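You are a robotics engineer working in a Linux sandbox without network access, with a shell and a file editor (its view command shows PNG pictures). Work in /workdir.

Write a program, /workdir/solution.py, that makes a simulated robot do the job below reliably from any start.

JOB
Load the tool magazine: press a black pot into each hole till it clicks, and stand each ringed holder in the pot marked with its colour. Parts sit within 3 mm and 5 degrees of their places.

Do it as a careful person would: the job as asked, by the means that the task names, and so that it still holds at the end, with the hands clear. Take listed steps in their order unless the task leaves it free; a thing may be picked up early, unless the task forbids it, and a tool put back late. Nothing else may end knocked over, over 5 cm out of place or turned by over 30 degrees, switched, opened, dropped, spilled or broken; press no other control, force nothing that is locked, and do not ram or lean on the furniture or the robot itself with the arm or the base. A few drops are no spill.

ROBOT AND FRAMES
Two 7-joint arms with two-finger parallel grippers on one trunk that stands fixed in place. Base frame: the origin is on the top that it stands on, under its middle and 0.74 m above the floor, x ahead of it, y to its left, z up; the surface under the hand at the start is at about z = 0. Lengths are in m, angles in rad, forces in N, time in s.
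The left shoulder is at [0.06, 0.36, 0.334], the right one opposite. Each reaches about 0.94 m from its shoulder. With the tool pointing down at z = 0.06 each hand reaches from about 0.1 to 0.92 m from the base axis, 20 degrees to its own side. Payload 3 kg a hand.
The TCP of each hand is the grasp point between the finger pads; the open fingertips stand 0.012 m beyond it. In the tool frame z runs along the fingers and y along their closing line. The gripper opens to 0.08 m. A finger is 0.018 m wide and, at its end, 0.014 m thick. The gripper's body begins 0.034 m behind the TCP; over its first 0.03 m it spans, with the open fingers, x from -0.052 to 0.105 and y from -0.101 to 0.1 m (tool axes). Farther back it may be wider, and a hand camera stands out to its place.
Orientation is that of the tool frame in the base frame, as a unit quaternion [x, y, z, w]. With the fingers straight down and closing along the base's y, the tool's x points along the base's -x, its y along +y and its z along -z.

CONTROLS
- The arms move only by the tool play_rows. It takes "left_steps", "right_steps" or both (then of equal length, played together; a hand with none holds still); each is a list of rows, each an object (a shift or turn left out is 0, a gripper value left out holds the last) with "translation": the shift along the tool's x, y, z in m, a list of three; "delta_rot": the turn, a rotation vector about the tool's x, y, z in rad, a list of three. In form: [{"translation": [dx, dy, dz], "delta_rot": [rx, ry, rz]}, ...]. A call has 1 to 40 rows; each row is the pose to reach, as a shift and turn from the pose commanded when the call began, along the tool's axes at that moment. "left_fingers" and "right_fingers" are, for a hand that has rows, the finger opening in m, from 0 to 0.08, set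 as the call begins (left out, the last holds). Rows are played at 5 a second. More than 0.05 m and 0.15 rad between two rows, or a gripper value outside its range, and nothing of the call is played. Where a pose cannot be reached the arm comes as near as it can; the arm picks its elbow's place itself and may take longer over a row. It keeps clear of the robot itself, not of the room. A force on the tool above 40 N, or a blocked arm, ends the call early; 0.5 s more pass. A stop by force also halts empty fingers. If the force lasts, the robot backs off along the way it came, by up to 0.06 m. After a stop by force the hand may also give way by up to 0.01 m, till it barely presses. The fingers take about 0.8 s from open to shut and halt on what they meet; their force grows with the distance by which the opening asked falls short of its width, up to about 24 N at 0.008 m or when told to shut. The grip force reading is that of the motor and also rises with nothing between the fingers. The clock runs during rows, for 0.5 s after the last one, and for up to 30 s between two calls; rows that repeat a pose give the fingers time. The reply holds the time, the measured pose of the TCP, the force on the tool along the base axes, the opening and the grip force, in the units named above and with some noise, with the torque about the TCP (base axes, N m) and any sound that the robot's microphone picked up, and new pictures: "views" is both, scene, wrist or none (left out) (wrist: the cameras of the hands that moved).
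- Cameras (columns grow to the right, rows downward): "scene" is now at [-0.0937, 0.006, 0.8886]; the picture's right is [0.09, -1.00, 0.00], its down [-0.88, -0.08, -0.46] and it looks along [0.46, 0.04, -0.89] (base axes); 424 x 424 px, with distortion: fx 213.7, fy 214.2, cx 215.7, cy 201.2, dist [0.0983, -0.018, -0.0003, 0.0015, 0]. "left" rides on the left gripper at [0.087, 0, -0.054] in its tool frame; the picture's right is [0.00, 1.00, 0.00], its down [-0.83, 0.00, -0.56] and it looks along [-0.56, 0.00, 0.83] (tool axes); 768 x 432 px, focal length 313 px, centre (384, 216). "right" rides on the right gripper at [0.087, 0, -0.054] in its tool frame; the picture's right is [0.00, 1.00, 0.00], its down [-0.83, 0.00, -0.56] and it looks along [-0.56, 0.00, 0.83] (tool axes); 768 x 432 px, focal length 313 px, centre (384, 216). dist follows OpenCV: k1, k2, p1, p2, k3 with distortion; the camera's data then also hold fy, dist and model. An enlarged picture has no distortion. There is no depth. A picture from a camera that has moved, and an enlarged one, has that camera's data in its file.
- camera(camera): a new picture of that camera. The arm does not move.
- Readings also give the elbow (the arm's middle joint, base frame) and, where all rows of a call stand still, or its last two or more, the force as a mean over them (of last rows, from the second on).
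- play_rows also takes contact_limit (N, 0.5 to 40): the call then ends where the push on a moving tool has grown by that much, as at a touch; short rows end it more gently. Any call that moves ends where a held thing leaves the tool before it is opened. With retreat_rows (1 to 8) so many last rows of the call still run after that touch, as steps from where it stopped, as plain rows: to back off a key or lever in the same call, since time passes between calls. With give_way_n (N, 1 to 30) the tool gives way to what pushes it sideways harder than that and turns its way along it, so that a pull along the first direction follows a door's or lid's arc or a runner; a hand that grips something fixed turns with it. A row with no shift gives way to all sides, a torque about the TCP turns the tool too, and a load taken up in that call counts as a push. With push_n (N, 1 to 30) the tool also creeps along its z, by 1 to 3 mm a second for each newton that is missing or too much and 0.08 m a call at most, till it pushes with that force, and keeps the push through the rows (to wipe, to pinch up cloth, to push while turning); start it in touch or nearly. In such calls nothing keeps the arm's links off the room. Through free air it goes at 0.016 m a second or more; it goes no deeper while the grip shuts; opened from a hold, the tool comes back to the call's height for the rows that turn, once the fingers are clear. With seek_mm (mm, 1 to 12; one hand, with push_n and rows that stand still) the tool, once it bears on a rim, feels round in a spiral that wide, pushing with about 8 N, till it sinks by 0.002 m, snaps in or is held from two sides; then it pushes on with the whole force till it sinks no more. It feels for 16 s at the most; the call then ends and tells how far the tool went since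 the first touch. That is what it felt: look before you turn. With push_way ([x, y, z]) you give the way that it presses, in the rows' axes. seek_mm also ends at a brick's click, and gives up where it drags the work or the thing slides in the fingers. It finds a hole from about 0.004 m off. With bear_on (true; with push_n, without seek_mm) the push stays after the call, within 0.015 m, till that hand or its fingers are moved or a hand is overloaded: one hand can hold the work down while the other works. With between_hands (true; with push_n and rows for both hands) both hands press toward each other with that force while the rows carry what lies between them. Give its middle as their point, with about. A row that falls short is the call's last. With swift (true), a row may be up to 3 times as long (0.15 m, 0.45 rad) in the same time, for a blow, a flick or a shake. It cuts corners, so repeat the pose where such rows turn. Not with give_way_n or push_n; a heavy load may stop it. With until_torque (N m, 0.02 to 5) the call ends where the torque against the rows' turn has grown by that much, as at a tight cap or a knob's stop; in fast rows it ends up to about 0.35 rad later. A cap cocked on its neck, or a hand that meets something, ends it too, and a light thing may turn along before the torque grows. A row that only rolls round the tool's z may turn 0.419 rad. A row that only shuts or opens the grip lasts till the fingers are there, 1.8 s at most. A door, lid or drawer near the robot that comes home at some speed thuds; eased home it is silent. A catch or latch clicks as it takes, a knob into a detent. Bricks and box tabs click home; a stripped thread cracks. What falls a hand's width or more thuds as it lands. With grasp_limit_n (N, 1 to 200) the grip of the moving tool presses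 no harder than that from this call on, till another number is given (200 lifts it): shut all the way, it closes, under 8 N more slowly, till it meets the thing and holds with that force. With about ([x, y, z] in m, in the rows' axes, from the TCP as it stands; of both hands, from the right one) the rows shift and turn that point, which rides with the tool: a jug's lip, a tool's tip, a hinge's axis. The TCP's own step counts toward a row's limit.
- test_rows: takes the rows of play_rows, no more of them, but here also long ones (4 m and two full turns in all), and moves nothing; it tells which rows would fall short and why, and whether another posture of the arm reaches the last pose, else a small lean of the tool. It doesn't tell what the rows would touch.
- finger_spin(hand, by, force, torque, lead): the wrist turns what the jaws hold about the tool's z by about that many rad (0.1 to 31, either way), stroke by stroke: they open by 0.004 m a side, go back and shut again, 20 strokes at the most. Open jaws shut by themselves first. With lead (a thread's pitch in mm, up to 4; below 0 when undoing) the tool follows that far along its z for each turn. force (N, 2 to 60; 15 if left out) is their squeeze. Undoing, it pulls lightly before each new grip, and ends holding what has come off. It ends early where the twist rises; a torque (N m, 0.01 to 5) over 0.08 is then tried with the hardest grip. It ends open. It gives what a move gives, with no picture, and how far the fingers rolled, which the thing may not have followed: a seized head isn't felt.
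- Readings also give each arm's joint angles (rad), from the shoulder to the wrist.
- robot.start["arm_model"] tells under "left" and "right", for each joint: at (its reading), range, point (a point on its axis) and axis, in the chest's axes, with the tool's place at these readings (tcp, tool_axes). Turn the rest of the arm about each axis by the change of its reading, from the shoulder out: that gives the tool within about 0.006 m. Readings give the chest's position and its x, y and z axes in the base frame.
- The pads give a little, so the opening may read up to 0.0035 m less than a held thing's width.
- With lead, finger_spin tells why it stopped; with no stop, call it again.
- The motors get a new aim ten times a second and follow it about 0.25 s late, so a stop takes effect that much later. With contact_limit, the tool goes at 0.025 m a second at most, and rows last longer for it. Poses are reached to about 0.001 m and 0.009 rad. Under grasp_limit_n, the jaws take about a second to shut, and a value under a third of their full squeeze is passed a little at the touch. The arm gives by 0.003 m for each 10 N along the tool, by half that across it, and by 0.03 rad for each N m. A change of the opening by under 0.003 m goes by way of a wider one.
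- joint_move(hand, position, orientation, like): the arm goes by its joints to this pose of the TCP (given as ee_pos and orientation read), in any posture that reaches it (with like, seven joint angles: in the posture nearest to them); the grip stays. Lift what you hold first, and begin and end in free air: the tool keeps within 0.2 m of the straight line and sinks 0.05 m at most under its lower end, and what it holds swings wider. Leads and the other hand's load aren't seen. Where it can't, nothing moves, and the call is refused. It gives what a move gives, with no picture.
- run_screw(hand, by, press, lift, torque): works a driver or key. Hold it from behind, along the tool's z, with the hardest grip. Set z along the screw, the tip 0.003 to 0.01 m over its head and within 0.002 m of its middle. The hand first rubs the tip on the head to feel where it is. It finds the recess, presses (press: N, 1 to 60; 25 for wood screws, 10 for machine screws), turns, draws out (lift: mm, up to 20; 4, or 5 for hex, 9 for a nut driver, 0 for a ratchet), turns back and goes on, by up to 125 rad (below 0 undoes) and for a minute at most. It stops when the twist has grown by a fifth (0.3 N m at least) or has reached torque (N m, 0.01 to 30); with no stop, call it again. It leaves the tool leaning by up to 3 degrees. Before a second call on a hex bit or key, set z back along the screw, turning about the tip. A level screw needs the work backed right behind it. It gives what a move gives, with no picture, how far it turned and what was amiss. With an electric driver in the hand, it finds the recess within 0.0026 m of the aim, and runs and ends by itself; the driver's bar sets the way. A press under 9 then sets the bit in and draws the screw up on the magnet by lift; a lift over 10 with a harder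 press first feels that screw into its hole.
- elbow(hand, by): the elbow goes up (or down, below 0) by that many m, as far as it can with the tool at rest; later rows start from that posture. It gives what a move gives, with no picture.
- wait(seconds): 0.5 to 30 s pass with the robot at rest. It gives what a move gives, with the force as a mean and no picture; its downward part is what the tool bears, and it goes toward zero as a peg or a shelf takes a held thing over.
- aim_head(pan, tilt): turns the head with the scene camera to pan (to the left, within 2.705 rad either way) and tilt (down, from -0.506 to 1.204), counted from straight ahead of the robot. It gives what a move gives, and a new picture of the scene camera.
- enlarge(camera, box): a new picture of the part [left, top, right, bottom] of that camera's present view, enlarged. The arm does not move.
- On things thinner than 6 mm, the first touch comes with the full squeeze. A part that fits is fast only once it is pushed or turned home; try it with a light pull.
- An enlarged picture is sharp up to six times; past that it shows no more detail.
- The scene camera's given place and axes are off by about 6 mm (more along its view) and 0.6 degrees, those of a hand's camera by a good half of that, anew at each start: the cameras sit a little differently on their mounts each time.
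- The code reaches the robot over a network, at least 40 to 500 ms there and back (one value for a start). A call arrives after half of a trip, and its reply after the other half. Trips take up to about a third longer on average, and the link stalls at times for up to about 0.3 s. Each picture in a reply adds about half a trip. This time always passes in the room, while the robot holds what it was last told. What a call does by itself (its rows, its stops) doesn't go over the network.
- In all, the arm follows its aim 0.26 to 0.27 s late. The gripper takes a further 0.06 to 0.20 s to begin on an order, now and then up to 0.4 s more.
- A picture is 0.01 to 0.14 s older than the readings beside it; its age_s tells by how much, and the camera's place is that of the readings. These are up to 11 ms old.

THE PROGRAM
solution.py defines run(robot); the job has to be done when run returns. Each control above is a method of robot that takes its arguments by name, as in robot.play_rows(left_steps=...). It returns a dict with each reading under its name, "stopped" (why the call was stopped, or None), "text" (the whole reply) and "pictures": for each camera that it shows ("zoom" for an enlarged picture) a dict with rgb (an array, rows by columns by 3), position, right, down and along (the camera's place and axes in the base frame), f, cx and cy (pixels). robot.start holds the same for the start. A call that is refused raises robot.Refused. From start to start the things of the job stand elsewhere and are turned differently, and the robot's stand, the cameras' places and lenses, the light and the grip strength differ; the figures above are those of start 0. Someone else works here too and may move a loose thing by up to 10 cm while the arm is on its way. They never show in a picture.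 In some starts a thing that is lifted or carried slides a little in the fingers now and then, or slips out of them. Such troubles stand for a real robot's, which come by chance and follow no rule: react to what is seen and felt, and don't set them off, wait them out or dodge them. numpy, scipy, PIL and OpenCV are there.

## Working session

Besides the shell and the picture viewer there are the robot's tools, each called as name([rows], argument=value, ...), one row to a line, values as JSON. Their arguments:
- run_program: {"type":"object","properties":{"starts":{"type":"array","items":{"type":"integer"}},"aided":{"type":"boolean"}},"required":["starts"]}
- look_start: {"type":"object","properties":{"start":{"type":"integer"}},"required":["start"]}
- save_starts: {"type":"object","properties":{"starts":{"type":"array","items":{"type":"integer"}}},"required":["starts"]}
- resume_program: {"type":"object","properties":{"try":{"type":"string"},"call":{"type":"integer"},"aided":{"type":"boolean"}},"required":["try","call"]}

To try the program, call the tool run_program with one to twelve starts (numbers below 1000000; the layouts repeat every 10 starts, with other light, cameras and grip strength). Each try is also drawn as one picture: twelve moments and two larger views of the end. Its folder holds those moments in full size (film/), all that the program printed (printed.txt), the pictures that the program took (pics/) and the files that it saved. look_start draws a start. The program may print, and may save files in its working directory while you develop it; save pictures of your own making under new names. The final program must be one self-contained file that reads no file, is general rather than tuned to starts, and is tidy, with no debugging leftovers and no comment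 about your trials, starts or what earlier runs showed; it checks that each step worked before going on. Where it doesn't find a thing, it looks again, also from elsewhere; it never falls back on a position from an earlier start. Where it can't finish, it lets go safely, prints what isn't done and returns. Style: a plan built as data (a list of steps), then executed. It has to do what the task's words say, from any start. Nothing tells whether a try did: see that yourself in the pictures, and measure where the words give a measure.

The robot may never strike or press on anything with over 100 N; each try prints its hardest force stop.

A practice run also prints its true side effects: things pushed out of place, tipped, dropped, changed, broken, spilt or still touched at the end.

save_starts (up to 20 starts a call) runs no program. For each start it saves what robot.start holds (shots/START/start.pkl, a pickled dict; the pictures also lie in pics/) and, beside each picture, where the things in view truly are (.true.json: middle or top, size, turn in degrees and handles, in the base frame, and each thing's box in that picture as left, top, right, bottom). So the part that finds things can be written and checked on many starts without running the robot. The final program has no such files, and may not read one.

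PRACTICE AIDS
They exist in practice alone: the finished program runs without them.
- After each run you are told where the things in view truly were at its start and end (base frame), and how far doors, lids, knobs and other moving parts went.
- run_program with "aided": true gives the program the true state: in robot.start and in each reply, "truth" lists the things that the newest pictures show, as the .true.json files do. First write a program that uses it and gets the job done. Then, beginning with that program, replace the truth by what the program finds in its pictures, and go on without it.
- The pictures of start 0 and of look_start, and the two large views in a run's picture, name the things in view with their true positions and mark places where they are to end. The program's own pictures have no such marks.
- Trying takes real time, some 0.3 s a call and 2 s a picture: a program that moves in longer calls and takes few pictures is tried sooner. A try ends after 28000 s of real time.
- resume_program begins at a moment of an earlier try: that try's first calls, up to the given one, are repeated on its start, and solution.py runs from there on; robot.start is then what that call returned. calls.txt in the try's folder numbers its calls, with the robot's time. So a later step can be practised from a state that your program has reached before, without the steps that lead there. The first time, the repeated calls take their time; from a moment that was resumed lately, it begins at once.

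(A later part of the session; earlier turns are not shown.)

```bash
cd /workdir && cat b.sh && wc -l src/*.py hooks.py && cat src/a_base.py src/b_arm.py
```

```text
#!/bin/bash
cd /workdir; cat src/*.py $@ > solution.py; python3 -m py_compile solution.py; python3 -m pyflakes solution.py 2>/dev/null | head; wc -l solution.py
  210 src/a_base.py
  232 src/b_arm.py
  276 src/c_view.py
  240 src/d_parts.py
  157 src/e_scene.py
  150 src/f_plan.py
  397 src/g_job.py
   75 hooks.py
 1737 total
"""Load the tool magazine: click a pot into each hole, then stand each holder in its pot.

The hand cameras are first calibrated on the magazine's colour dots. Each part is then found,
measured from close by, gripped, measured again in the fingers, and set in by feel.
Lengths are in m, angles in rad, forces in N.
"""
import re
from collections import Counter, namedtuple
from contextlib import suppress
from itertools import product

import cv2
import numpy as np
from scipy.ndimage import gaussian_filter1d
from scipy.optimize import least_squares
from scipy.spatial.transform import Rotation

# ---------------------------------------------------------------------------- geometry

UP = np.array([0.0, 0.0, 1.0])
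TOOL_DOWN = np.diag([-1.0, 1.0, -1.0])
Pose = namedtuple("Pose", "at axes")


class Trouble(Exception):
    """A step did not work; it may be tried again after a new look at the table."""


class Snag(Trouble):
    """A step did not work, but nothing is out of place; it may be tried again at once."""


class Blocked(Trouble):
    """A step cannot be begun as things are; it may be possible after another."""


def norm(v):
    return np.linalg.norm(v, axis=-1)


def unit(v):
    v = np.asarray(v, float)
    return v / np.maximum(norm(v), 1e-12)[..., None]


def level(angle):
    """Horizontal unit vectors with these headings."""
    return np.stack([np.cos(angle), np.sin(angle), np.zeros_like(angle)], -1)


def around(count):
    return np.arange(count) * 2 * np.pi / count


def wrap(angle):
    return (angle + np.pi) % (2 * np.pi) - np.pi


def turn(vector):
    return Rotation.from_rotvec(vector).as_matrix()


def turn_of(matrix):
    return Rotation.from_matrix(matrix).as_rotvec()


def angle_between(a, b):
    return np.arctan2(norm(np.cross(a, b)), np.dot(a, b))


def swing(a, b):
    """The smallest rotation vector that takes direction a to direction b."""
    pivot = np.cross(a, b)
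    if norm(pivot) < 1e-9:
        pivot = np.cross(a, [0.0, 1.0, 0.0] if abs(a[1]) < 0.9 else [1.0, 0.0, 0.0])
    return unit(pivot) * angle_between(a, b)


def tool_axes(heading, lean, axis=UP):
    """Tool axes that close across an axis; the hand leans off it toward heading, camera on top."""
    side = turn(swing(UP, axis)) @ level(float(heading))
    x = np.sin(lean) * axis - np.cos(lean) * side
    z = -np.cos(lean) * axis - np.sin(lean) * side
    return np.stack([x, np.cross(z, x), z], 1)


def shifted(pose, by):
    return Pose(pose.at + by, pose.axes)


def at_height(pose, z):
    return shifted(pose, UP * (z - pose.at[2]))


# ---------------------------------------------------------------------------- the things

DISC_TOP, DISC_UNDERSIDE, DISC_RADIUS = 0.044, 0.028, 0.142
HOLE_CIRCLE = 0.105
DOT_CIRCLE, DOT_RADIUS, DOT_RISE = 0.066, 0.0125, 0.0005
MARK_INSIDE, MARK_ANGLE = 0.132, 0.21  # inner radius and half the arc of the colour marks on the rim
RING_LOW, RING_HIGH, RING_RADIUS = 0.039, 0.047, 0.0187
POT_TOP, BORE_RADIUS = 0.026, 0.0157
PAD_AHEAD, PALM_BEHIND = 0.004, 0.034

# lean: angle between the hand and the part's axis; height: of the pads' middle over the part's foot.
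Grip = namedtuple("Grip", "lean height width cost")
AWKWARD = 10.0  # the cost of a grip that is only used where no other is left
# sections: (low, high, radius at low, radius at high); seat: its foot over the disc's top when in place.
Shape = namedtuple("Shape", "name sections middle seat grips")


def grips_across(height, width, leans, cost=0.0):
    return tuple(Grip(np.radians(lean), height, width, cost + 1 + abs(lean - 54) / 60) for lean in leans)


def holder_shape(name, nose_top, top, nose_wide, nose_narrow, cutter):
    sections = ((0.0, 0.02, 0.014, 0.015), (0.02, RING_LOW, 0.0195, 0.02),
                (RING_LOW, RING_HIGH, RING_RADIUS, RING_RADIUS),
                (RING_HIGH, nose_top, nose_wide, nose_narrow), (nose_top, top, cutter, cutter))
    long_cutter = top - nose_top > 0.038
    from_above = Grip(0.0, top + 0.002 - PALM_BEHIND - PAD_AHEAD, 2 * nose_narrow + 0.002, 3.0 * long_cutter)
    return Shape(name, sections, 0.043, -0.010, (
        from_above, *grips_across(0.037, 0.04, (54, 48, 62, 70, 80, 90, 105, 120, -90)),
        *grips_across(0.009, 0.029, (70, 90, 115, -90), AWKWARD),
        *grips_across(nose_top - 0.012, 2 * nose_narrow + 0.004, (70, 90, 115, -90), AWKWARD)))


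POT = Shape("pot", ((0.0, 0.016, 0.02, 0.02), (0.016, POT_TOP, 0.024, 0.024)), 0.021, -0.016, (
    Grip(0.0, 0.026, 0.048, 0.0), *grips_across(0.029, 0.048, (20,)),
    *grips_across(0.021, 0.048, (48, 70, 100, 150, -76), 1.0)))
HOLDERS = {shape.name: shape for shape in (
    holder_shape("red", 0.078, 0.114, 0.0117, 0.0093, 0.0045),
    holder_shape("teal", 0.086, 0.114, 0.0093, 0.0062, 0.0016),
    holder_shape("yellow", 0.073, 0.105, 0.0104, 0.0083, 0.0035),
    holder_shape("purple", 0.091, 0.128, 0.0106, 0.0071, 0.0025),
    holder_shape("green", 0.077, 0.116, 0.0125, 0.0102, 0.0055),
    holder_shape("orange", 0.071, 0.112, 0.0087, 0.0066, 0.0020),
    holder_shape("blue", 0.088, 0.116, 0.0113, 0.0082, 0.0035),
    holder_shape("pink", 0.083, 0.102, 0.0085, 0.0054, 0.0013),
    holder_shape("white", 0.074, 0.100, 0.0097, 0.0073, 0.0025))}
COLOURS = list(HOLDERS)


class Part(namedtuple("Part", "shape foot axis")):
    """A pot or a holder: where the middle of its foot is, and which way its axis points."""

    def point(self, height):
        return self.foot + height * self.axis

    @property
    def middle(self):
        return self.point(self.shape.middle)

    @property
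    def tilt(self):
        return angle_between(self.axis, UP)

    def at_height(self, z):
        return self._replace(foot=np.r_[self.foot[:2], z])

    def seen_from(self, pose):
        return Part(self.shape, (self.foot - pose.at) @ pose.axes, self.axis @ pose.axes)

    def carried_to(self, pose):
        return Part(self.shape, pose.at + pose.axes @ self.foot, pose.axes @ self.axis)

    def skin(self):
        """Points all over its surface."""
        rings = []
        for low, high, first, last in self.shape.sections:
            for share in np.linspace(0, 1, 2 + int((high - low) / 0.012)):
                radius = first + share * (last - first)
                rings.append(radius * level(around(16 if radius > 0.013 else 6)) + UP * (low + share * (high - low)))
        return self.foot + np.vstack(rings) @ turn(swing(UP, self.axis)).T

    def distance(self, points):
        """How far points are from its surface (below 0 inside)."""
        along = (points - self.foot) @ self.axis
        out = norm(points - self.foot - along[..., None] * self.axis)
        best = np.inf
        for low, high, first, last in self.shape.sections:
            a = np.maximum(low - along, along - high)
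            r = out - np.interp(along, (low, high), (first, last))
            best = np.minimum(best, np.where((a > 0) & (r > 0), np.hypot(a, r), np.maximum(a, r)))
        return best


class Magazine(namedtuple("Magazine", "centre heading")):
    """The middle of the disc's top and the heading of its first hole."""

    def spots(self, radius, rise=0.0):
        return self.centre + radius * level(self.heading + around(len(COLOURS))) + UP * rise

    def dots(self):
        return self.spots(DOT_CIRCLE, DOT_RISE)

    def webs(self):
        """The spots of bare disc between the holes."""
        return self._replace(heading=self.heading + np.pi / len(COLOURS)).spots(HOLE_CIRCLE)

    def seated(self, shape, hole):
        return Part(shape, self.spots(HOLE_CIRCLE, shape.seat)[hole], UP)

    def skin(self):
        top = [radius * level(around(int(radius * 450) + 1)) + UP * 0.005 * (radius < 0.03)
               for radius in np.linspace(0, DISC_RADIUS, 11)]
        rim = DISC_RADIUS * level(around(128))
        return self.centre + np.vstack([*top[:-1], rim, rim + UP * (DISC_UNDERSIDE - DISC_TOP)])


# ---------------------------------------------------------------------------- the arms

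CAMERA_AT = np.array([0.087, 0.0, -0.054])
CAMERA_ALONG = np.array([-0.5618, 0.0, 0.8272])
CAMERA_LEAN = 0.597  # with the hand leaning so far, its camera looks straight down
CORNERS = np.array(list(product((-1, 1), repeat=3)))
FOREARM_RADIUS = 0.065
MIDLINE = 0.05  # the y that parts the arms' halves of the table
RIGHT_LIMIT = -0.60  # the arms stay left of this y, as a wall runs along the table's right side
BACK_LIMIT = -0.02  # the elbows stay ahead of this x, as a fence stands behind the robot


def hand_boxes(opening):
    """The hand as boxes in the tool frame: their middles and half sizes."""
    half = opening / 2
    spans = [((-0.020, 0.020), (-0.103, 0.103), (-0.110, -PALM_BEHIND)),  # palm
             ((-0.052, -0.020), (-0.017, 0.017), (-0.083, -0.042)),  # box behind the palm
             ((0.076, 0.106), (-0.014, 0.014), (-0.084, -0.050)),  # camera
             ((0.020, 0.113), (-0.014, 0.014), (-0.098, -0.072)),  # camera arm
             ((-0.030, 0.030), (-0.103, 0.103), (-0.152, -0.085)),  # cable and handle
             ((-0.045, 0.045), (-0.045, 0.045), (-0.260, -0.104))]  # wrist
    for sign in (-1, 1):
        spans += [((-0.009, 0.009), (sign * half, sign * (half + 0.014)), (-0.006, 0.012)),
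                  ((-0.010, 0.010), (sign * (half + 0.008), sign * (half + 0.020)), (-0.016, -0.006)),
                  ((-0.011, 0.011), (sign * (half + 0.012), sign * (half + 0.027)), (-PALM_BEHIND, -0.016))]
    spans = np.array(spans)
    return spans.mean(2), np.abs(spans[..., 1] - spans[..., 0]) / 2


def stacked(poses):
    return np.array([pose.at for pose in poses]), np.array([pose.axes for pose in poses])


def hand_gap(poses, opening, points, load=None):
    """For each pose, the smallest gap between the hand (with its load) and the points, table or wall."""
    at, axes = stacked(poses)
    middles, halves = hand_boxes(opening)
    corners = (middles[:, None] + halves[:, None] * CORNERS).reshape(-1, 3)
    gaps = ((axes[:, 1:] @ corners.T).min(2) + at[:, 1:] - (RIGHT_LIMIT, 0.0)).min(1, initial=0.03)
    if load is not None:
        corners = np.vstack([corners, load.skin()[::3]])
    for k in range(len(poses)):
        reach = at[k] + corners @ axes[k].T
        near = ((points > reach.min(0) - 0.03) & (points < reach.max(0) + 0.03)).all(1)
        if near.any():
            local = (points[near] - at[k]) @ axes[k]
            gaps[k] = min(gaps[k], norm(np.maximum(np.abs(local[:, None] - middles) - halves, 0)).min())
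            if load is not None:
                gaps[k] = min(gaps[k], load.distance(local).min())
    return gaps


class Arm:
    """One arm: its kinematics, its moves and its latest readings."""

    def __init__(self, robot, side):
        self.robot, self.side, self.reply = robot, side, robot.start
        model = robot.start["arm_model"][side]
        chest, chest_axes = np.array(robot.start["chest position"]), np.array(robot.start["chest axes"])
        self.joints_at, self.limits = np.array(model["at"]), np.array(model["range"])
        self.pivots = chest + np.array(model["point"]) @ chest_axes
        self.hinges = unit(np.array(model["axis"]) @ chest_axes)
        self.tool = Pose(chest + np.array(model["tcp"]) @ chest_axes, (np.array(model["tool_axes"]) @ chest_axes).T)
        self.shoulder = self.pivots[0]
        self.outward = np.sign(self.shoulder[1])
        self.aim = self.pose
        self.fingers = 0.08
        self.load = self.gripped = None  # the part in the fingers, in the tool frame: now, and as it was gripped
        self.misses = 0  # how often this load has failed to go home
        self.way_out = UP
        self.heard = []  # the sounds of the pots' catches, each with where the hand was
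        self.camera = Camera()

    @property
    def pose(self):
        return Pose(np.array(self.reply[self.side + "_ee_pos"], float),
                    Rotation.from_quat(self.reply[self.side + "_orientation"]).as_matrix())

    @property
    def opening(self):
        return self.reply[self.side + "_opening"]

    @property
    def force(self):
        return np.array(self.reply[self.side + "_force"])

    def bearing(self, at):
        return np.arctan2(at[..., 1] - self.shoulder[1], at[..., 0] - self.shoulder[0])

    def attitude(self, pose):
        """The tool's tilt (two numbers) and its heading, unwrapped round the middle of the wrist's range."""
        tilt = swing(-UP, pose.axes[:, 2])
        flat = turn(-tilt) @ pose.axes @ TOOL_DOWN
        middle = self.bearing(pose.at) - self.outward * np.pi / 4
        return np.r_[tilt[:2], middle + wrap(np.arctan2(flat[1, 0], flat[0, 0]) - middle)]

    def forward(self, joints):
        """Joint points, joint axes and the tool's place and axes for rows of joint angles."""
        axes, shift = np.tile(np.eye(3), (len(joints), 1, 1)), np.zeros((len(joints), 3))
        pivots, hinges = [], []
        for pivot, hinge, angle in zip(self.pivots, self.hinges, (joints - self.joints_at).T):
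            pivots.append(axes @ pivot + shift)
            hinges.append(axes @ hinge)
            axes = axes @ turn(angle[:, None] * hinge)
            shift = pivots[-1] - axes @ pivot
        return np.stack(pivots, 1), np.stack(hinges, 1), axes @ self.tool.at + shift, axes @ self.tool.axes

    def solve(self, poses, spare=0.1):
        """Elbow-up postures: whether each pose is in reach with some angle to spare, and the joint points."""
        at, axes = stacked(poses)
        bearing = self.bearing(at)
        joints = np.tile([0.0, 0.2, 0.0, 2.1, 0.0, 1.0, 0.0], (len(poses), 1))
        joints[:, 0] = -self.outward * bearing
        joints[:, 6] = self.outward * (np.array([self.attitude(pose)[2] for pose in poses]) - bearing)
        for _ in range(25):
            pivots, hinges, now_at, now_axes = self.forward(joints)
            error = np.hstack([at - now_at, 0.3 * turn_of(axes @ now_axes.transpose(0, 2, 1))])
            slope = np.concatenate([np.cross(hinges, now_at[:, None] - pivots), 0.3 * hinges], 2)
            slope[:, 2] = 0
            step = np.linalg.solve(slope @ slope.transpose(0, 2, 1) + 2e-4 * np.eye(7), slope @ error[..., None])[..., 0]
            joints += step / np.maximum(1, np.abs(step).max(1, keepdims=True) / 0.4)
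        inside = ((joints > self.limits[:, 0] + spare) & (joints < self.limits[:, 1] - 0.7 * spare)).all(1)
        twist = np.abs(joints[:, 4]) + spare
        bent = (joints[:, 3] > 0.65 + spare) & (twist < 2.1) & ((joints[:, 5] > 0.02 + spare) | (twist < 0.6))
        own_side = self.outward * (at[:, 1] - MIDLINE) > -0.24
        in_room = np.minimum(pivots[:, 5, 1] - 0.07 - RIGHT_LIMIT, pivots[:, 3, 0] - BACK_LIMIT) > 0.1 * spare
        return inside & bent & own_side & in_room & (norm(error) < 0.002), pivots

    def gaps(self, poses, opening, points, load=None, spare=0.1):
        """For each pose the smallest gap of hand, load and forearm; -1 where it is out of reach."""
        reached, pivots = self.solve(poses, spare)
        gaps = np.full(len(poses), -1.0)
        if reached.any():
            gaps[reached] = hand_gap([poses[k] for k in np.flatnonzero(reached)], opening, points, load)
        for k in np.flatnonzero(gaps > 0):
            wrist, forearm = pivots[k, 5], pivots[k, 3] - pivots[k, 5]
            offset = points[points[:, 2] > wrist[2] - 0.1] - wrist
            share = np.clip(offset @ forearm / (forearm @ forearm), 0, 1)
            gaps[k] = min(gaps[k], norm(offset - share[:, None] * forearm).min(initial=wrist[2]) - FOREARM_RADIUS)
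        return gaps

    def between(self, route, step, twist=0.13):
        """Poses along a route in steps no longer than these, the first pose left out."""
        poses = []
        for start, end in zip(route, route[1:]):
            first, last = self.attitude(start), self.attitude(end)
            change = norm(last[:2] - first[:2]) + abs(last[2] - first[2])
            count = int(max(norm(end.at - start.at) / step, change / twist)) + 1
            for share in np.arange(1, count + 1) / count:
                now = first + share * (last - first)
                poses.append(Pose(start.at + share * (end.at - start.at),
                                  turn(np.r_[now[:2], 0]) @ turn(UP * now[2]) @ TOOL_DOWN))
        return poses

    def play(self, poses, fingers=None, **options):
        """Play the poses as rows; gives why the arm stopped early, or None."""
        if fingers is not None:
            self.fingers = options[self.side + "_fingers"] = float(np.clip(fingers, 0, 0.08))
        while poses:
            rows = []
            for pose in poses[:40]:
                twist = turn_of(self.aim.axes.T @ pose.axes)
                if norm(twist) > 2.8:
                    break
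                rows.append({"translation": ((pose.at - self.aim.at) @ self.aim.axes).tolist(),
                             "delta_rot": twist.tolist()})
            try:
                self.reply = self.robot.play_rows(**{self.side + "_steps": rows}, **options)
            except self.robot.Refused as refusal:
                raise Trouble(f"a move was refused: {refusal}") from refusal
            lowest = min(self.aim.at, self.pose.at, key=lambda at: at[2])
            self.heard += [(sound, lowest) for sound in re.findall("snap|pop", str(self.reply.get("heard")))]
            stopped = self.reply["stopped"]
            self.aim, poses = self.pose if stopped else poses[len(rows) - 1], poses[len(rows):]
            if self.load and "left the tool" in str(stopped):
                self.set_fingers(0.0)
            if self.load and self.opening < 0.004:
                name, self.load, self.misses = self.load.shape.name, None, 0
                raise Trouble(f"the {name} part slipped from the fingers")
            if stopped:
                return stopped
        return None

    def move(self, *route, fingers=None, step=0.045):
        """Go through free air along the route."""
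        corners = [pose for pose in route[:-1] for _ in range(2)]
        stopped = self.play(self.between([self.aim, *corners, route[-1]], step), fingers)
        if stopped:
            raise Trouble(f"the {self.side} arm was {stopped}")
        miss = self.pose.at - self.aim.at
        if norm(miss) > 0.008:
            self.aim = self.pose
            raise Trouble(f"the {self.side} arm fell short by {norm(miss) * 1000:.0f} mm")
        twist = turn_of(self.pose.axes @ self.aim.axes.T)
        self.aim = Pose(self.aim.at + 0.5 * miss, turn(0.3 * twist) @ self.aim.axes)

    def settle(self, pose):
        """Go to a pose nearby and correct what is left of the error."""
        for _ in range(3):
            self.move(pose, step=0.02)
            if norm(self.pose.at - pose.at) < 0.0008:
                break

    def feel(self, pose, limit=5.0, step=0.003):
        """Go slowly toward a pose; tells whether something was touched on the way."""
        return bool(self.play(self.between([self.aim, pose], step), contact_limit=limit))

    def raise_elbow(self):
        """Bring the elbow back up if it has swung out to the side."""
        if norm(self.reply[self.side + "_elbow"] - self.solve([self.pose])[1][0, 3]) > 0.13:
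            with suppress(self.robot.Refused):
                self.reply = self.robot.elbow(hand=self.side, by=0.15)

    def seek(self):
        """Feel round for the hole under the load and push it in."""
        self.play([self.aim] * 2, push_n=10, seek_mm=4, push_way=(-UP @ self.aim.axes).tolist())
        self.aim = self.pose

    def relax(self):
        """Give way to what pushes the tool sideways or up."""
        push = np.r_[self.force[:2], max(self.force[2] - 2, 0)]
        if norm(push) > 1.5:
            self.play([shifted(self.aim, unit(push) * min(0.0003 * norm(push), 0.0015))])

    def set_fingers(self, opening):
        self.play([self.aim] * 3, opening)

    def look(self):
        picture = self.robot.camera(camera=self.side)["pictures"][self.side]
        return View(picture, self.camera, self.pose, self.opening)
```

```bash
cd /workdir && cat src/g_job.py
```

```text
# ---------------------------------------------------------------------------- the job

# (x, y from the midline toward the arm's own side, lean) of the hand for pictures of its half of the table
SURVEY = ((0.40, 0.47, CAMERA_LEAN), (0.65, 0.47, 0.3), (0.65, 0.14, 0.3), (0.46, 0.20, CAMERA_LEAN))
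WIDER_SURVEY = ((0.52, 0.02, CAMERA_LEAN), (0.56, 0.32, CAMERA_LEAN), (0.54, 0.50, CAMERA_LEAN),
                (0.30, 0.50, 0.75), (0.34, 0.34, 0.75))
# (heading, lean, distance) of the hand for pictures of the magazine
ROUND_THE_MAGAZINE = ((0.0, 0.55, 0.33), (-0.9, 0.0, 0.3), (1.3, 0.3, 0.3), (2.6, 0.0, 0.3))
TRIES = 10

Step = namedtuple("Step", "words shape hole side")


class Job:
    """Carries out a plan."""

    def __init__(self, robot, plan):
        self.robot, self.plan, self.scene = robot, plan, Scene()
        self.arms = {side: Arm(robot, side) for side in ("left", "right")}
        self.overviews = {}
        self.catches = {}  # for each hole, the last sound of its catch
        self.tries = Counter()
        self.surveys = 0

    # ---- getting about

    def travel(self, arm, goals, fingers=None):
        """Go to the first of the goals to which there is a clear way; gives its index."""
        opening = arm.opening if fingers is None else max(fingers, arm.opening)
        for index, goal in enumerate(goals):
            if route := plan_route(arm, goal, opening, self.scene.obstacles()):
                arm.way_out = UP
                arm.move(*route, fingers=fingers, step=0.03 if arm.load else 0.045)
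                arm.raise_elbow()
                return index
        arm.misses += bool(arm.load)
        raise Trouble(f"there is no clear way for the {arm.side} arm")

    def rise(self, arm):
        """Back out from among the things, as far as the arm reaches."""
        if arm.aim.at[2] < LOOK_HEIGHT - 0.01:
            way = arm.between([arm.aim, backed_off(arm.aim, UP if arm.load else arm.way_out)], 0.01)
            reached = np.flatnonzero(arm.solve(way, spare=0.0)[0])
            arm.move(way[reached[-1] if len(reached) else -1], step=0.025)

    def park(self, arm):
        rest = Pose(np.array([0.42, MIDLINE + 0.5 * arm.outward, 0.33]), tool_axes(0, 0.3))
        if differs(arm.aim, rest, 0.02, 0.1):
            self.rise(arm)
            self.travel(arm, [rest])

    def other(self, arm):
        return next(other for other in self.arms.values() if other is not arm)

    # ---- looking about

    def pictures(self, arm, poses):
        self.park(self.other(arm))
        self.rise(arm)
        views = []
        for pose, gap in zip(poses, arm.gaps(poses, 0.08, self.scene.obstacles(), arm.load)):
            if gap > GOOD_GAP:
                self.travel(arm, [pose], None if arm.load else 0.08)
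                views.append(arm.look())
                if arm.load:
                    views[-1].hide(arm.load.carried_to(arm.pose))
        return views

    def table_pictures(self, arm, spots):
        """Pictures from above, each time from somewhat different places."""
        self.surveys += 1
        shift = 0.02 * level(2.4 * self.surveys) + [0, MIDLINE, 0]
        return self.pictures(arm, [Pose(shift + [x, y * arm.outward, 0.31], tool_axes(0, lean)) for x, y, lean in spots])

    def magazine_pictures(self, arm):
        poses = []
        for heading, lean, distance in ROUND_THE_MAGAZINE:
            axes = tool_axes(-arm.outward * heading, lean)
            poses.append(Pose(self.scene.magazine.centre - axes @ (CAMERA_AT + distance * CAMERA_ALONG), axes))
        return self.pictures(arm, poses)

    def calibrate(self, arm):
        """Find the magazine, and learn from it how the arm's camera sits and shows colours."""
        for spots in (SURVEY, SURVEY + WIDER_SURVEY, SURVEY + WIDER_SURVEY):
            overview = self.overviews[arm.side] = self.table_pictures(arm, spots)
            self.scene.magazine = next(filter(None, map(spot_magazine, reversed(overview))), self.scene.magazine)
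            close = self.magazine_pictures(arm) if self.scene.magazine else []
            spotted = [(view, magazine) for view in close if (magazine := spot_magazine(view))]
            if len(spotted) > 1:
                learn_paints(*zip(*spotted))
                self.scene.magazine, agree, in_sight = fit_magazine(close + overview, spotted[0][1], calibrate=True)
                if agree > 0.7 * in_sight:
                    return
        raise Trouble("the magazine was not found")

    def survey(self, arm):
        """Look for all loose parts, from more and more places while one is missing."""
        views, held = [], [it.load for it in self.arms.values() if it.load]
        for who, spots in product((arm, self.other(arm)), (SURVEY, WIDER_SURVEY)):
            new = self.table_pictures(who, spots)
            if spots is SURVEY:
                self.overviews[who.side] = new
                self.scene.map_table(sum(self.overviews.values(), []))
            views += new if spots is SURVEY else new + self.magazine_pictures(who)
            if not self.scene.update(views, held) or held:
                break

    def check_surroundings(self, view, target):
        """Make sure that the loose parts in a picture have not been moved."""
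        for part in self.scene.loose:
            if part is not target and norm(part.middle - view.at) < 0.38:
                sighting = fit_part([view], part, 0.005, others=self.scene.neighbours(part))
                if sighting.seen > 45 and sighting.sureness < 0.4:
                    raise Trouble(f"a {part.shape.name} part is no longer where it was")

    def measure(self, part, views):
        """Measure a loose part anew."""
        scene = self.scene
        sighting = fit_part(views, part, (0.004, 0.004, 0.003), others=scene.neighbours(part))
        latest = fit_part(views[-1:], sighting.part, 0.002, 0.02, scene.neighbours(part))
        scene.loose = [other for other in scene.loose if other is not part]
        if sighting.sureness < 0.42 or latest.sureness < 0.33:
            scene.mirages.append(part)
            raise Trouble(f"the {part.shape.name} part is no longer where it was")
        scene.loose.append(squared(sighting.part))
        return scene.loose[-1]

    def measure_load(self, arm, in_doubt=False):
        """See how the part sits in the fingers; gives the picture."""
        view = arm.look()
        sighting = fit_load(view, arm.gripped, arm.pose, 0.003)
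        if sighting.sureness < LIKELY or in_doubt:
            swivelled = fit_load(view, arm.gripped, arm.pose, 0.1)
            plain = angle_between(swivelled.part.axis, sighting.part.axis) > 0.1
            if swivelled.sureness > sighting.sureness + (0.03 if in_doubt else 0.15 if plain else 1.0):
                sighting, arm.gripped = swivelled, swivelled.part.seen_from(arm.pose)
        if sighting.sureness > 0.33:
            arm.load = sighting.part.seen_from(arm.pose)
        return view

    # ---- handling a part

    def choose(self, step, dearest):
        """Which arm takes which part, and how."""
        seat, own = self.scene.magazine.seated(step.shape, step.hole), self.arms[step.side]
        parts = sorted((part for part in self.scene.loose if part.shape is step.shape), key=lambda it: norm(it.foot - seat.foot))
        for arm, part in product((own, self.other(own))[:1 + (dearest > AWKWARD)], parts):
            if pick := plan_pick(self.scene, arm, part, step.hole, dearest):
                return arm, part, *pick
        raise Blocked("there is no room for the hand" if parts else "its part was not found")

    def pick(self, step, dearest):
        """Take up a part for the step; gives the arm that holds it."""
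        arm, planned, grip, stance = self.choose(step, dearest)
        load = held_with(step.shape, grip)
        self.park(self.other(arm))
        self.scene.failed_grips.append(stance.pose)
        self.travel(arm, [backed_off(stance.pose, stance.way_out)], grip.width + FINGER_ROOM)
        arm.way_out, part, views = stance.way_out, planned, [arm.look()]
        if self.tries[step] < 2:
            self.check_surroundings(views[0], part)
        for out in (0.06, 0.008, 0.0):
            part = self.measure(part, views)
            pose = pose_holding(load, part, stance.pose.axes)
            if differs(pose, stance.pose, 0.007, 0.07):
                raise Snag(f"the {part.shape.name} part is not quite where it was thought to be")
            if out > 0.02:
                arm.move(shifted(pose, out * stance.way_out), step=0.03)
            elif arm.feel(shifted(pose, out * stance.way_out), 4.0, 0.005) and norm(arm.pose.at - pose.at) > 0.003:
                raise Trouble("the hand touched something on its way to the part")
            if out:
                views.append(arm.look())
        arm.set_fingers(0.0)
        if not grip.width - 0.007 < arm.opening < grip.width + 0.004:
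            arm.set_fingers(grip.width + FINGER_ROOM)
            raise Trouble(f"the fingers did not close on the {part.shape.name} part")
        self.scene.loose.pop()
        self.scene.failed_grips.pop()
        held = part.seen_from(arm.pose)
        arm.load = arm.gripped = held._replace(foot=held.foot * (1, 0, 1), axis=unit(held.axis * (1, 0, 1)))
        freed = shifted(arm.aim, plan_lift(self.scene, part))
        arm.move(freed, shifted(freed, UP * max(CARRY_HEIGHT - part.skin()[:, 2].min(), HOVER)), step=0.02)
        self.measure_load(arm)
        return arm

    def line_up(self, arm, place):
        """Hold the load exactly over its place; gives the pose in which it would be there."""
        for _ in range(4):
            view, goal = self.measure_load(arm), place.part
            if place.hole is not None:
                if not self.scene.refit_magazine([view], [arm.load.carried_to(arm.pose)]):
                    raise Trouble("the magazine is no longer where it was")
                goal = self.scene.magazine.seated(goal.shape, place.hole)
            pose = pose_holding(arm.load, goal, arm.pose.axes)
            over = shifted(pose, HOVER * UP)
            if differs(over, arm.pose, 0.015, 0.1):
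                raise Snag(f"the {goal.shape.name} part has shifted in the fingers")
            close = not differs(over, arm.pose, 0.003, 0.03)
            arm.settle(over)
            if close:
                return pose
        raise Snag("the part could not be lined up")

    def is_latched(self, hole):
        """Whether the last thing heard from the hole's catch was its click."""
        for arm in self.arms.values():
            for sound, at in arm.heard:
                self.catches[norm(self.scene.magazine.spots(HOLE_CIRCLE) - at).argmin()] = sound
            arm.heard = []
        return self.catches.get(hole) == "snap"

    def set_in(self, arm, pose, hole):
        """Lower the load into the hole by feel; tells whether it went home with the pot's catch shut."""
        def short():
            return arm.pose.at[2] - pose.at[2]

        is_pot = arm.load.shape is POT
        if is_pot and self.is_latched(hole):
            del self.catches[hole]
        arm.feel(shifted(pose, -0.008 * UP), 5.0 if is_pot else 3.5)
        if short() > (0.006 if is_pot else 0.011) and not (is_pot and self.is_latched(hole)):
            arm.seek()
        elif short() > 0.003 and not is_pot:
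            arm.relax()
            arm.feel(at_height(arm.aim, pose.at[2]), 7.0, 0.002)
        if short() > (0.01 if is_pot else 0.014):
            return False
        for force in (9.0, 11.0, 13.0):
            if not self.is_latched(hole):
                arm.relax()
                arm.feel(shifted(arm.aim, -0.008 * UP), force, 0.001)
        return self.is_latched(hole)

    def set_down(self, arm, pose):
        """Lower a part onto the table; tells whether it met it at about the right height."""
        return arm.feel(shifted(pose, -0.012 * UP), 3.5) and arm.pose.at[2] < pose.at[2] + 0.014

    def let_go(self, arm):
        arm.relax()
        part, arm.load, arm.misses = arm.load.carried_to(arm.pose), None, 0
        self.scene.loose.append(part)
        arm.set_fingers(arm.opening + FINGER_ROOM - 0.002)
        self.rise(arm)
        return part

    def put(self, arm, step):
        """Put the load in its seat, or else where it can be taken up better."""
        scene, carried = self.scene, arm.load.carried_to(arm.pose)
        place, options = deliveries(scene, arm, carried, step.hole, [(arm.load, arm.opening)], scene.obstacles())
        if not place:
            raise Trouble("there is no room to put the part down")
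        heading = arm.attitude(arm.aim)[2]
        choices = sorted(options[0], key=lambda it: it.cost + 0.4 * abs(it.heading - heading))[:5]
        stance = choices[self.travel(arm, [shifted(it.pose, HOVER * UP) for it in choices])]
        pose = self.line_up(arm, place)
        if not (self.set_down(arm, pose) if place.hole is None else self.set_in(arm, pose, place.hole)):
            arm.misses += 1
            arm.move(shifted(arm.aim, 0.025 * UP))
            self.measure_load(arm, in_doubt=True)
            raise Snag(f"the {step.shape.name} part did not go home")
        arm.way_out = stance.way_out
        arm.load = arm.load.carried_to(arm.pose).at_height(place.part.foot[2]).seen_from(arm.pose)
        part = self.let_go(arm)
        part = self.measure(part, [arm.look()])
        if place.hole == step.hole:
            if not scene.is_seated(part, step.hole):
                raise Trouble(f"the {step.shape.name} part did not stay in its place")
            scene.loose.pop()
            scene.loaded.add((step.shape, step.hole))

    # ---- the plan

    def is_done(self, step):
        return (step.shape, step.hole) in self.scene.loaded

    def carrier(self):
        return next((arm for arm in self.arms.values() if arm.load), None)

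    def attempt(self, step, dearest):
        """Work at a step until it is done, is blocked or has been tried too often."""
        while step in self.open_steps():
            try:
                self.put(self.carrier() or self.pick(step, dearest), step)
            except Blocked as reason:
                print(f"Putting off: {step.words} ({reason}).")
                return
            except Trouble as trouble:
                print(f"Trying again: {step.words} ({trouble}).")
                self.persist(self.recover, not isinstance(trouble, Snag))
            self.tries[step] += 1
            if not self.carrier():
                self.check_catches()
        self.empty_hands()

    def persist(self, action, *arguments):
        """Do something that is harmless to repeat, until it works."""
        for _ in range(3):
            try:
                return action(*arguments)
            except Trouble as trouble:
                print(f"Once more ({trouble}).")
        return action(*arguments)

    def recover(self, look_again):
        """Get clear and, if need be, see where things are now."""
        arm = self.carrier() or min(self.arms.values(), key=lambda it: it.aim.at[2])
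        if look_again:
            arm.set_fingers(arm.fingers)
            self.survey(arm)
        elif not arm.load:
            self.rise(arm)

    def empty_hands(self):
        if arm := self.carrier():
            arm.feel(shifted(arm.aim, -UP * arm.load.carried_to(arm.pose).skin()[:, 2].min()), 3.5)
            self.let_go(arm)

    def inspect(self):
        """Look at the loaded magazine from all sides; what is not in its place counts as loose again."""
        scene = self.scene
        views = self.magazine_pictures(self.arms["left"])
        scene.refit_magazine(views)
        for shape, hole in [it for it in scene.loaded if it[0] is not POT]:
            seat = scene.magazine.seated(shape, hole)
            sighting = fit_part(views, seat, 0.005, 0.08, scene.neighbours(seat))
            if sighting.sureness < 0.42 or not scene.is_seated(sighting.part, hole):
                scene.loaded.remove((shape, hole))
                scene.loose.append(sighting.part)

    def check_catches(self):
        """If a catch has popped open, the uppermost part in its hole has to be pressed in anew."""
        scene = self.scene
        for hole, shape in enumerate(HOLDERS.values()):
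            if (POT, hole) in scene.loaded and not self.is_latched(hole):
                top = shape if (shape, hole) in scene.loaded else POT
                if not is_taken(scene.magazine.seated(shape, hole).middle, scene.loose, 0.0):
                    scene.loaded.remove((top, hole))
                    scene.loose.append(scene.magazine.seated(top, hole))

    def open_steps(self):
        return [step for step in self.plan if not self.is_done(step) and self.tries[step] < TRIES
                and (step.shape is POT or (POT, step.hole) in self.scene.loaded)]

    def advance(self, steps):
        """Work at the first of these steps that can be begun; tells whether there was one."""
        for dearest in (AWKWARD, np.inf):
            before = self.open_steps()
            waiting = [step for step in steps if step in before]
            for step in waiting:
                self.attempt(step, dearest)
                if self.open_steps() != before:
                    return True
            if waiting and dearest == AWKWARD:
                self.persist(self.survey, self.arms[waiting[0].side])
        return False

    def execute(self):
        for arm in self.arms.values():
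            self.persist(self.calibrate, arm)
        overviews = sum(self.overviews.values(), [])
        self.scene.map_table(overviews)
        if self.scene.update(overviews, []):
            self.persist(self.survey, self.arms["right"])
        for _ in range(3):
            for steps in ([step for step in self.plan if step.shape is POT], self.plan):
                while self.advance(steps):
                    pass
            before = len(self.scene.loaded)
            self.persist(self.inspect)
            if len(self.scene.loaded) == before:
                break

    def finish(self):
        self.empty_hands()
        for arm in self.arms.values():
            self.persist(self.park, arm)


def build_plan():
    pots = [Step(f"press a pot into the {colour} hole till it clicks", POT, hole, "right")
            for hole, colour in enumerate(COLOURS)]
    holders = [Step(f"stand the {colour}-ringed holder in its pot", HOLDERS[colour], hole, "left")
               for hole, colour in enumerate(COLOURS)]
    return pots + holders


def run(robot):
    plan = build_plan()
    job = Job(robot, plan)
    for stage in (job.execute, job.finish):
        try:
            stage()
        except Trouble as trouble:
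            print(f"Stopping: {trouble}.")
    undone = [step.words for step in plan if not job.is_done(step)]
    print("Not done: " + "; ".join(undone) + "." if undone else "The magazine is loaded.")
```

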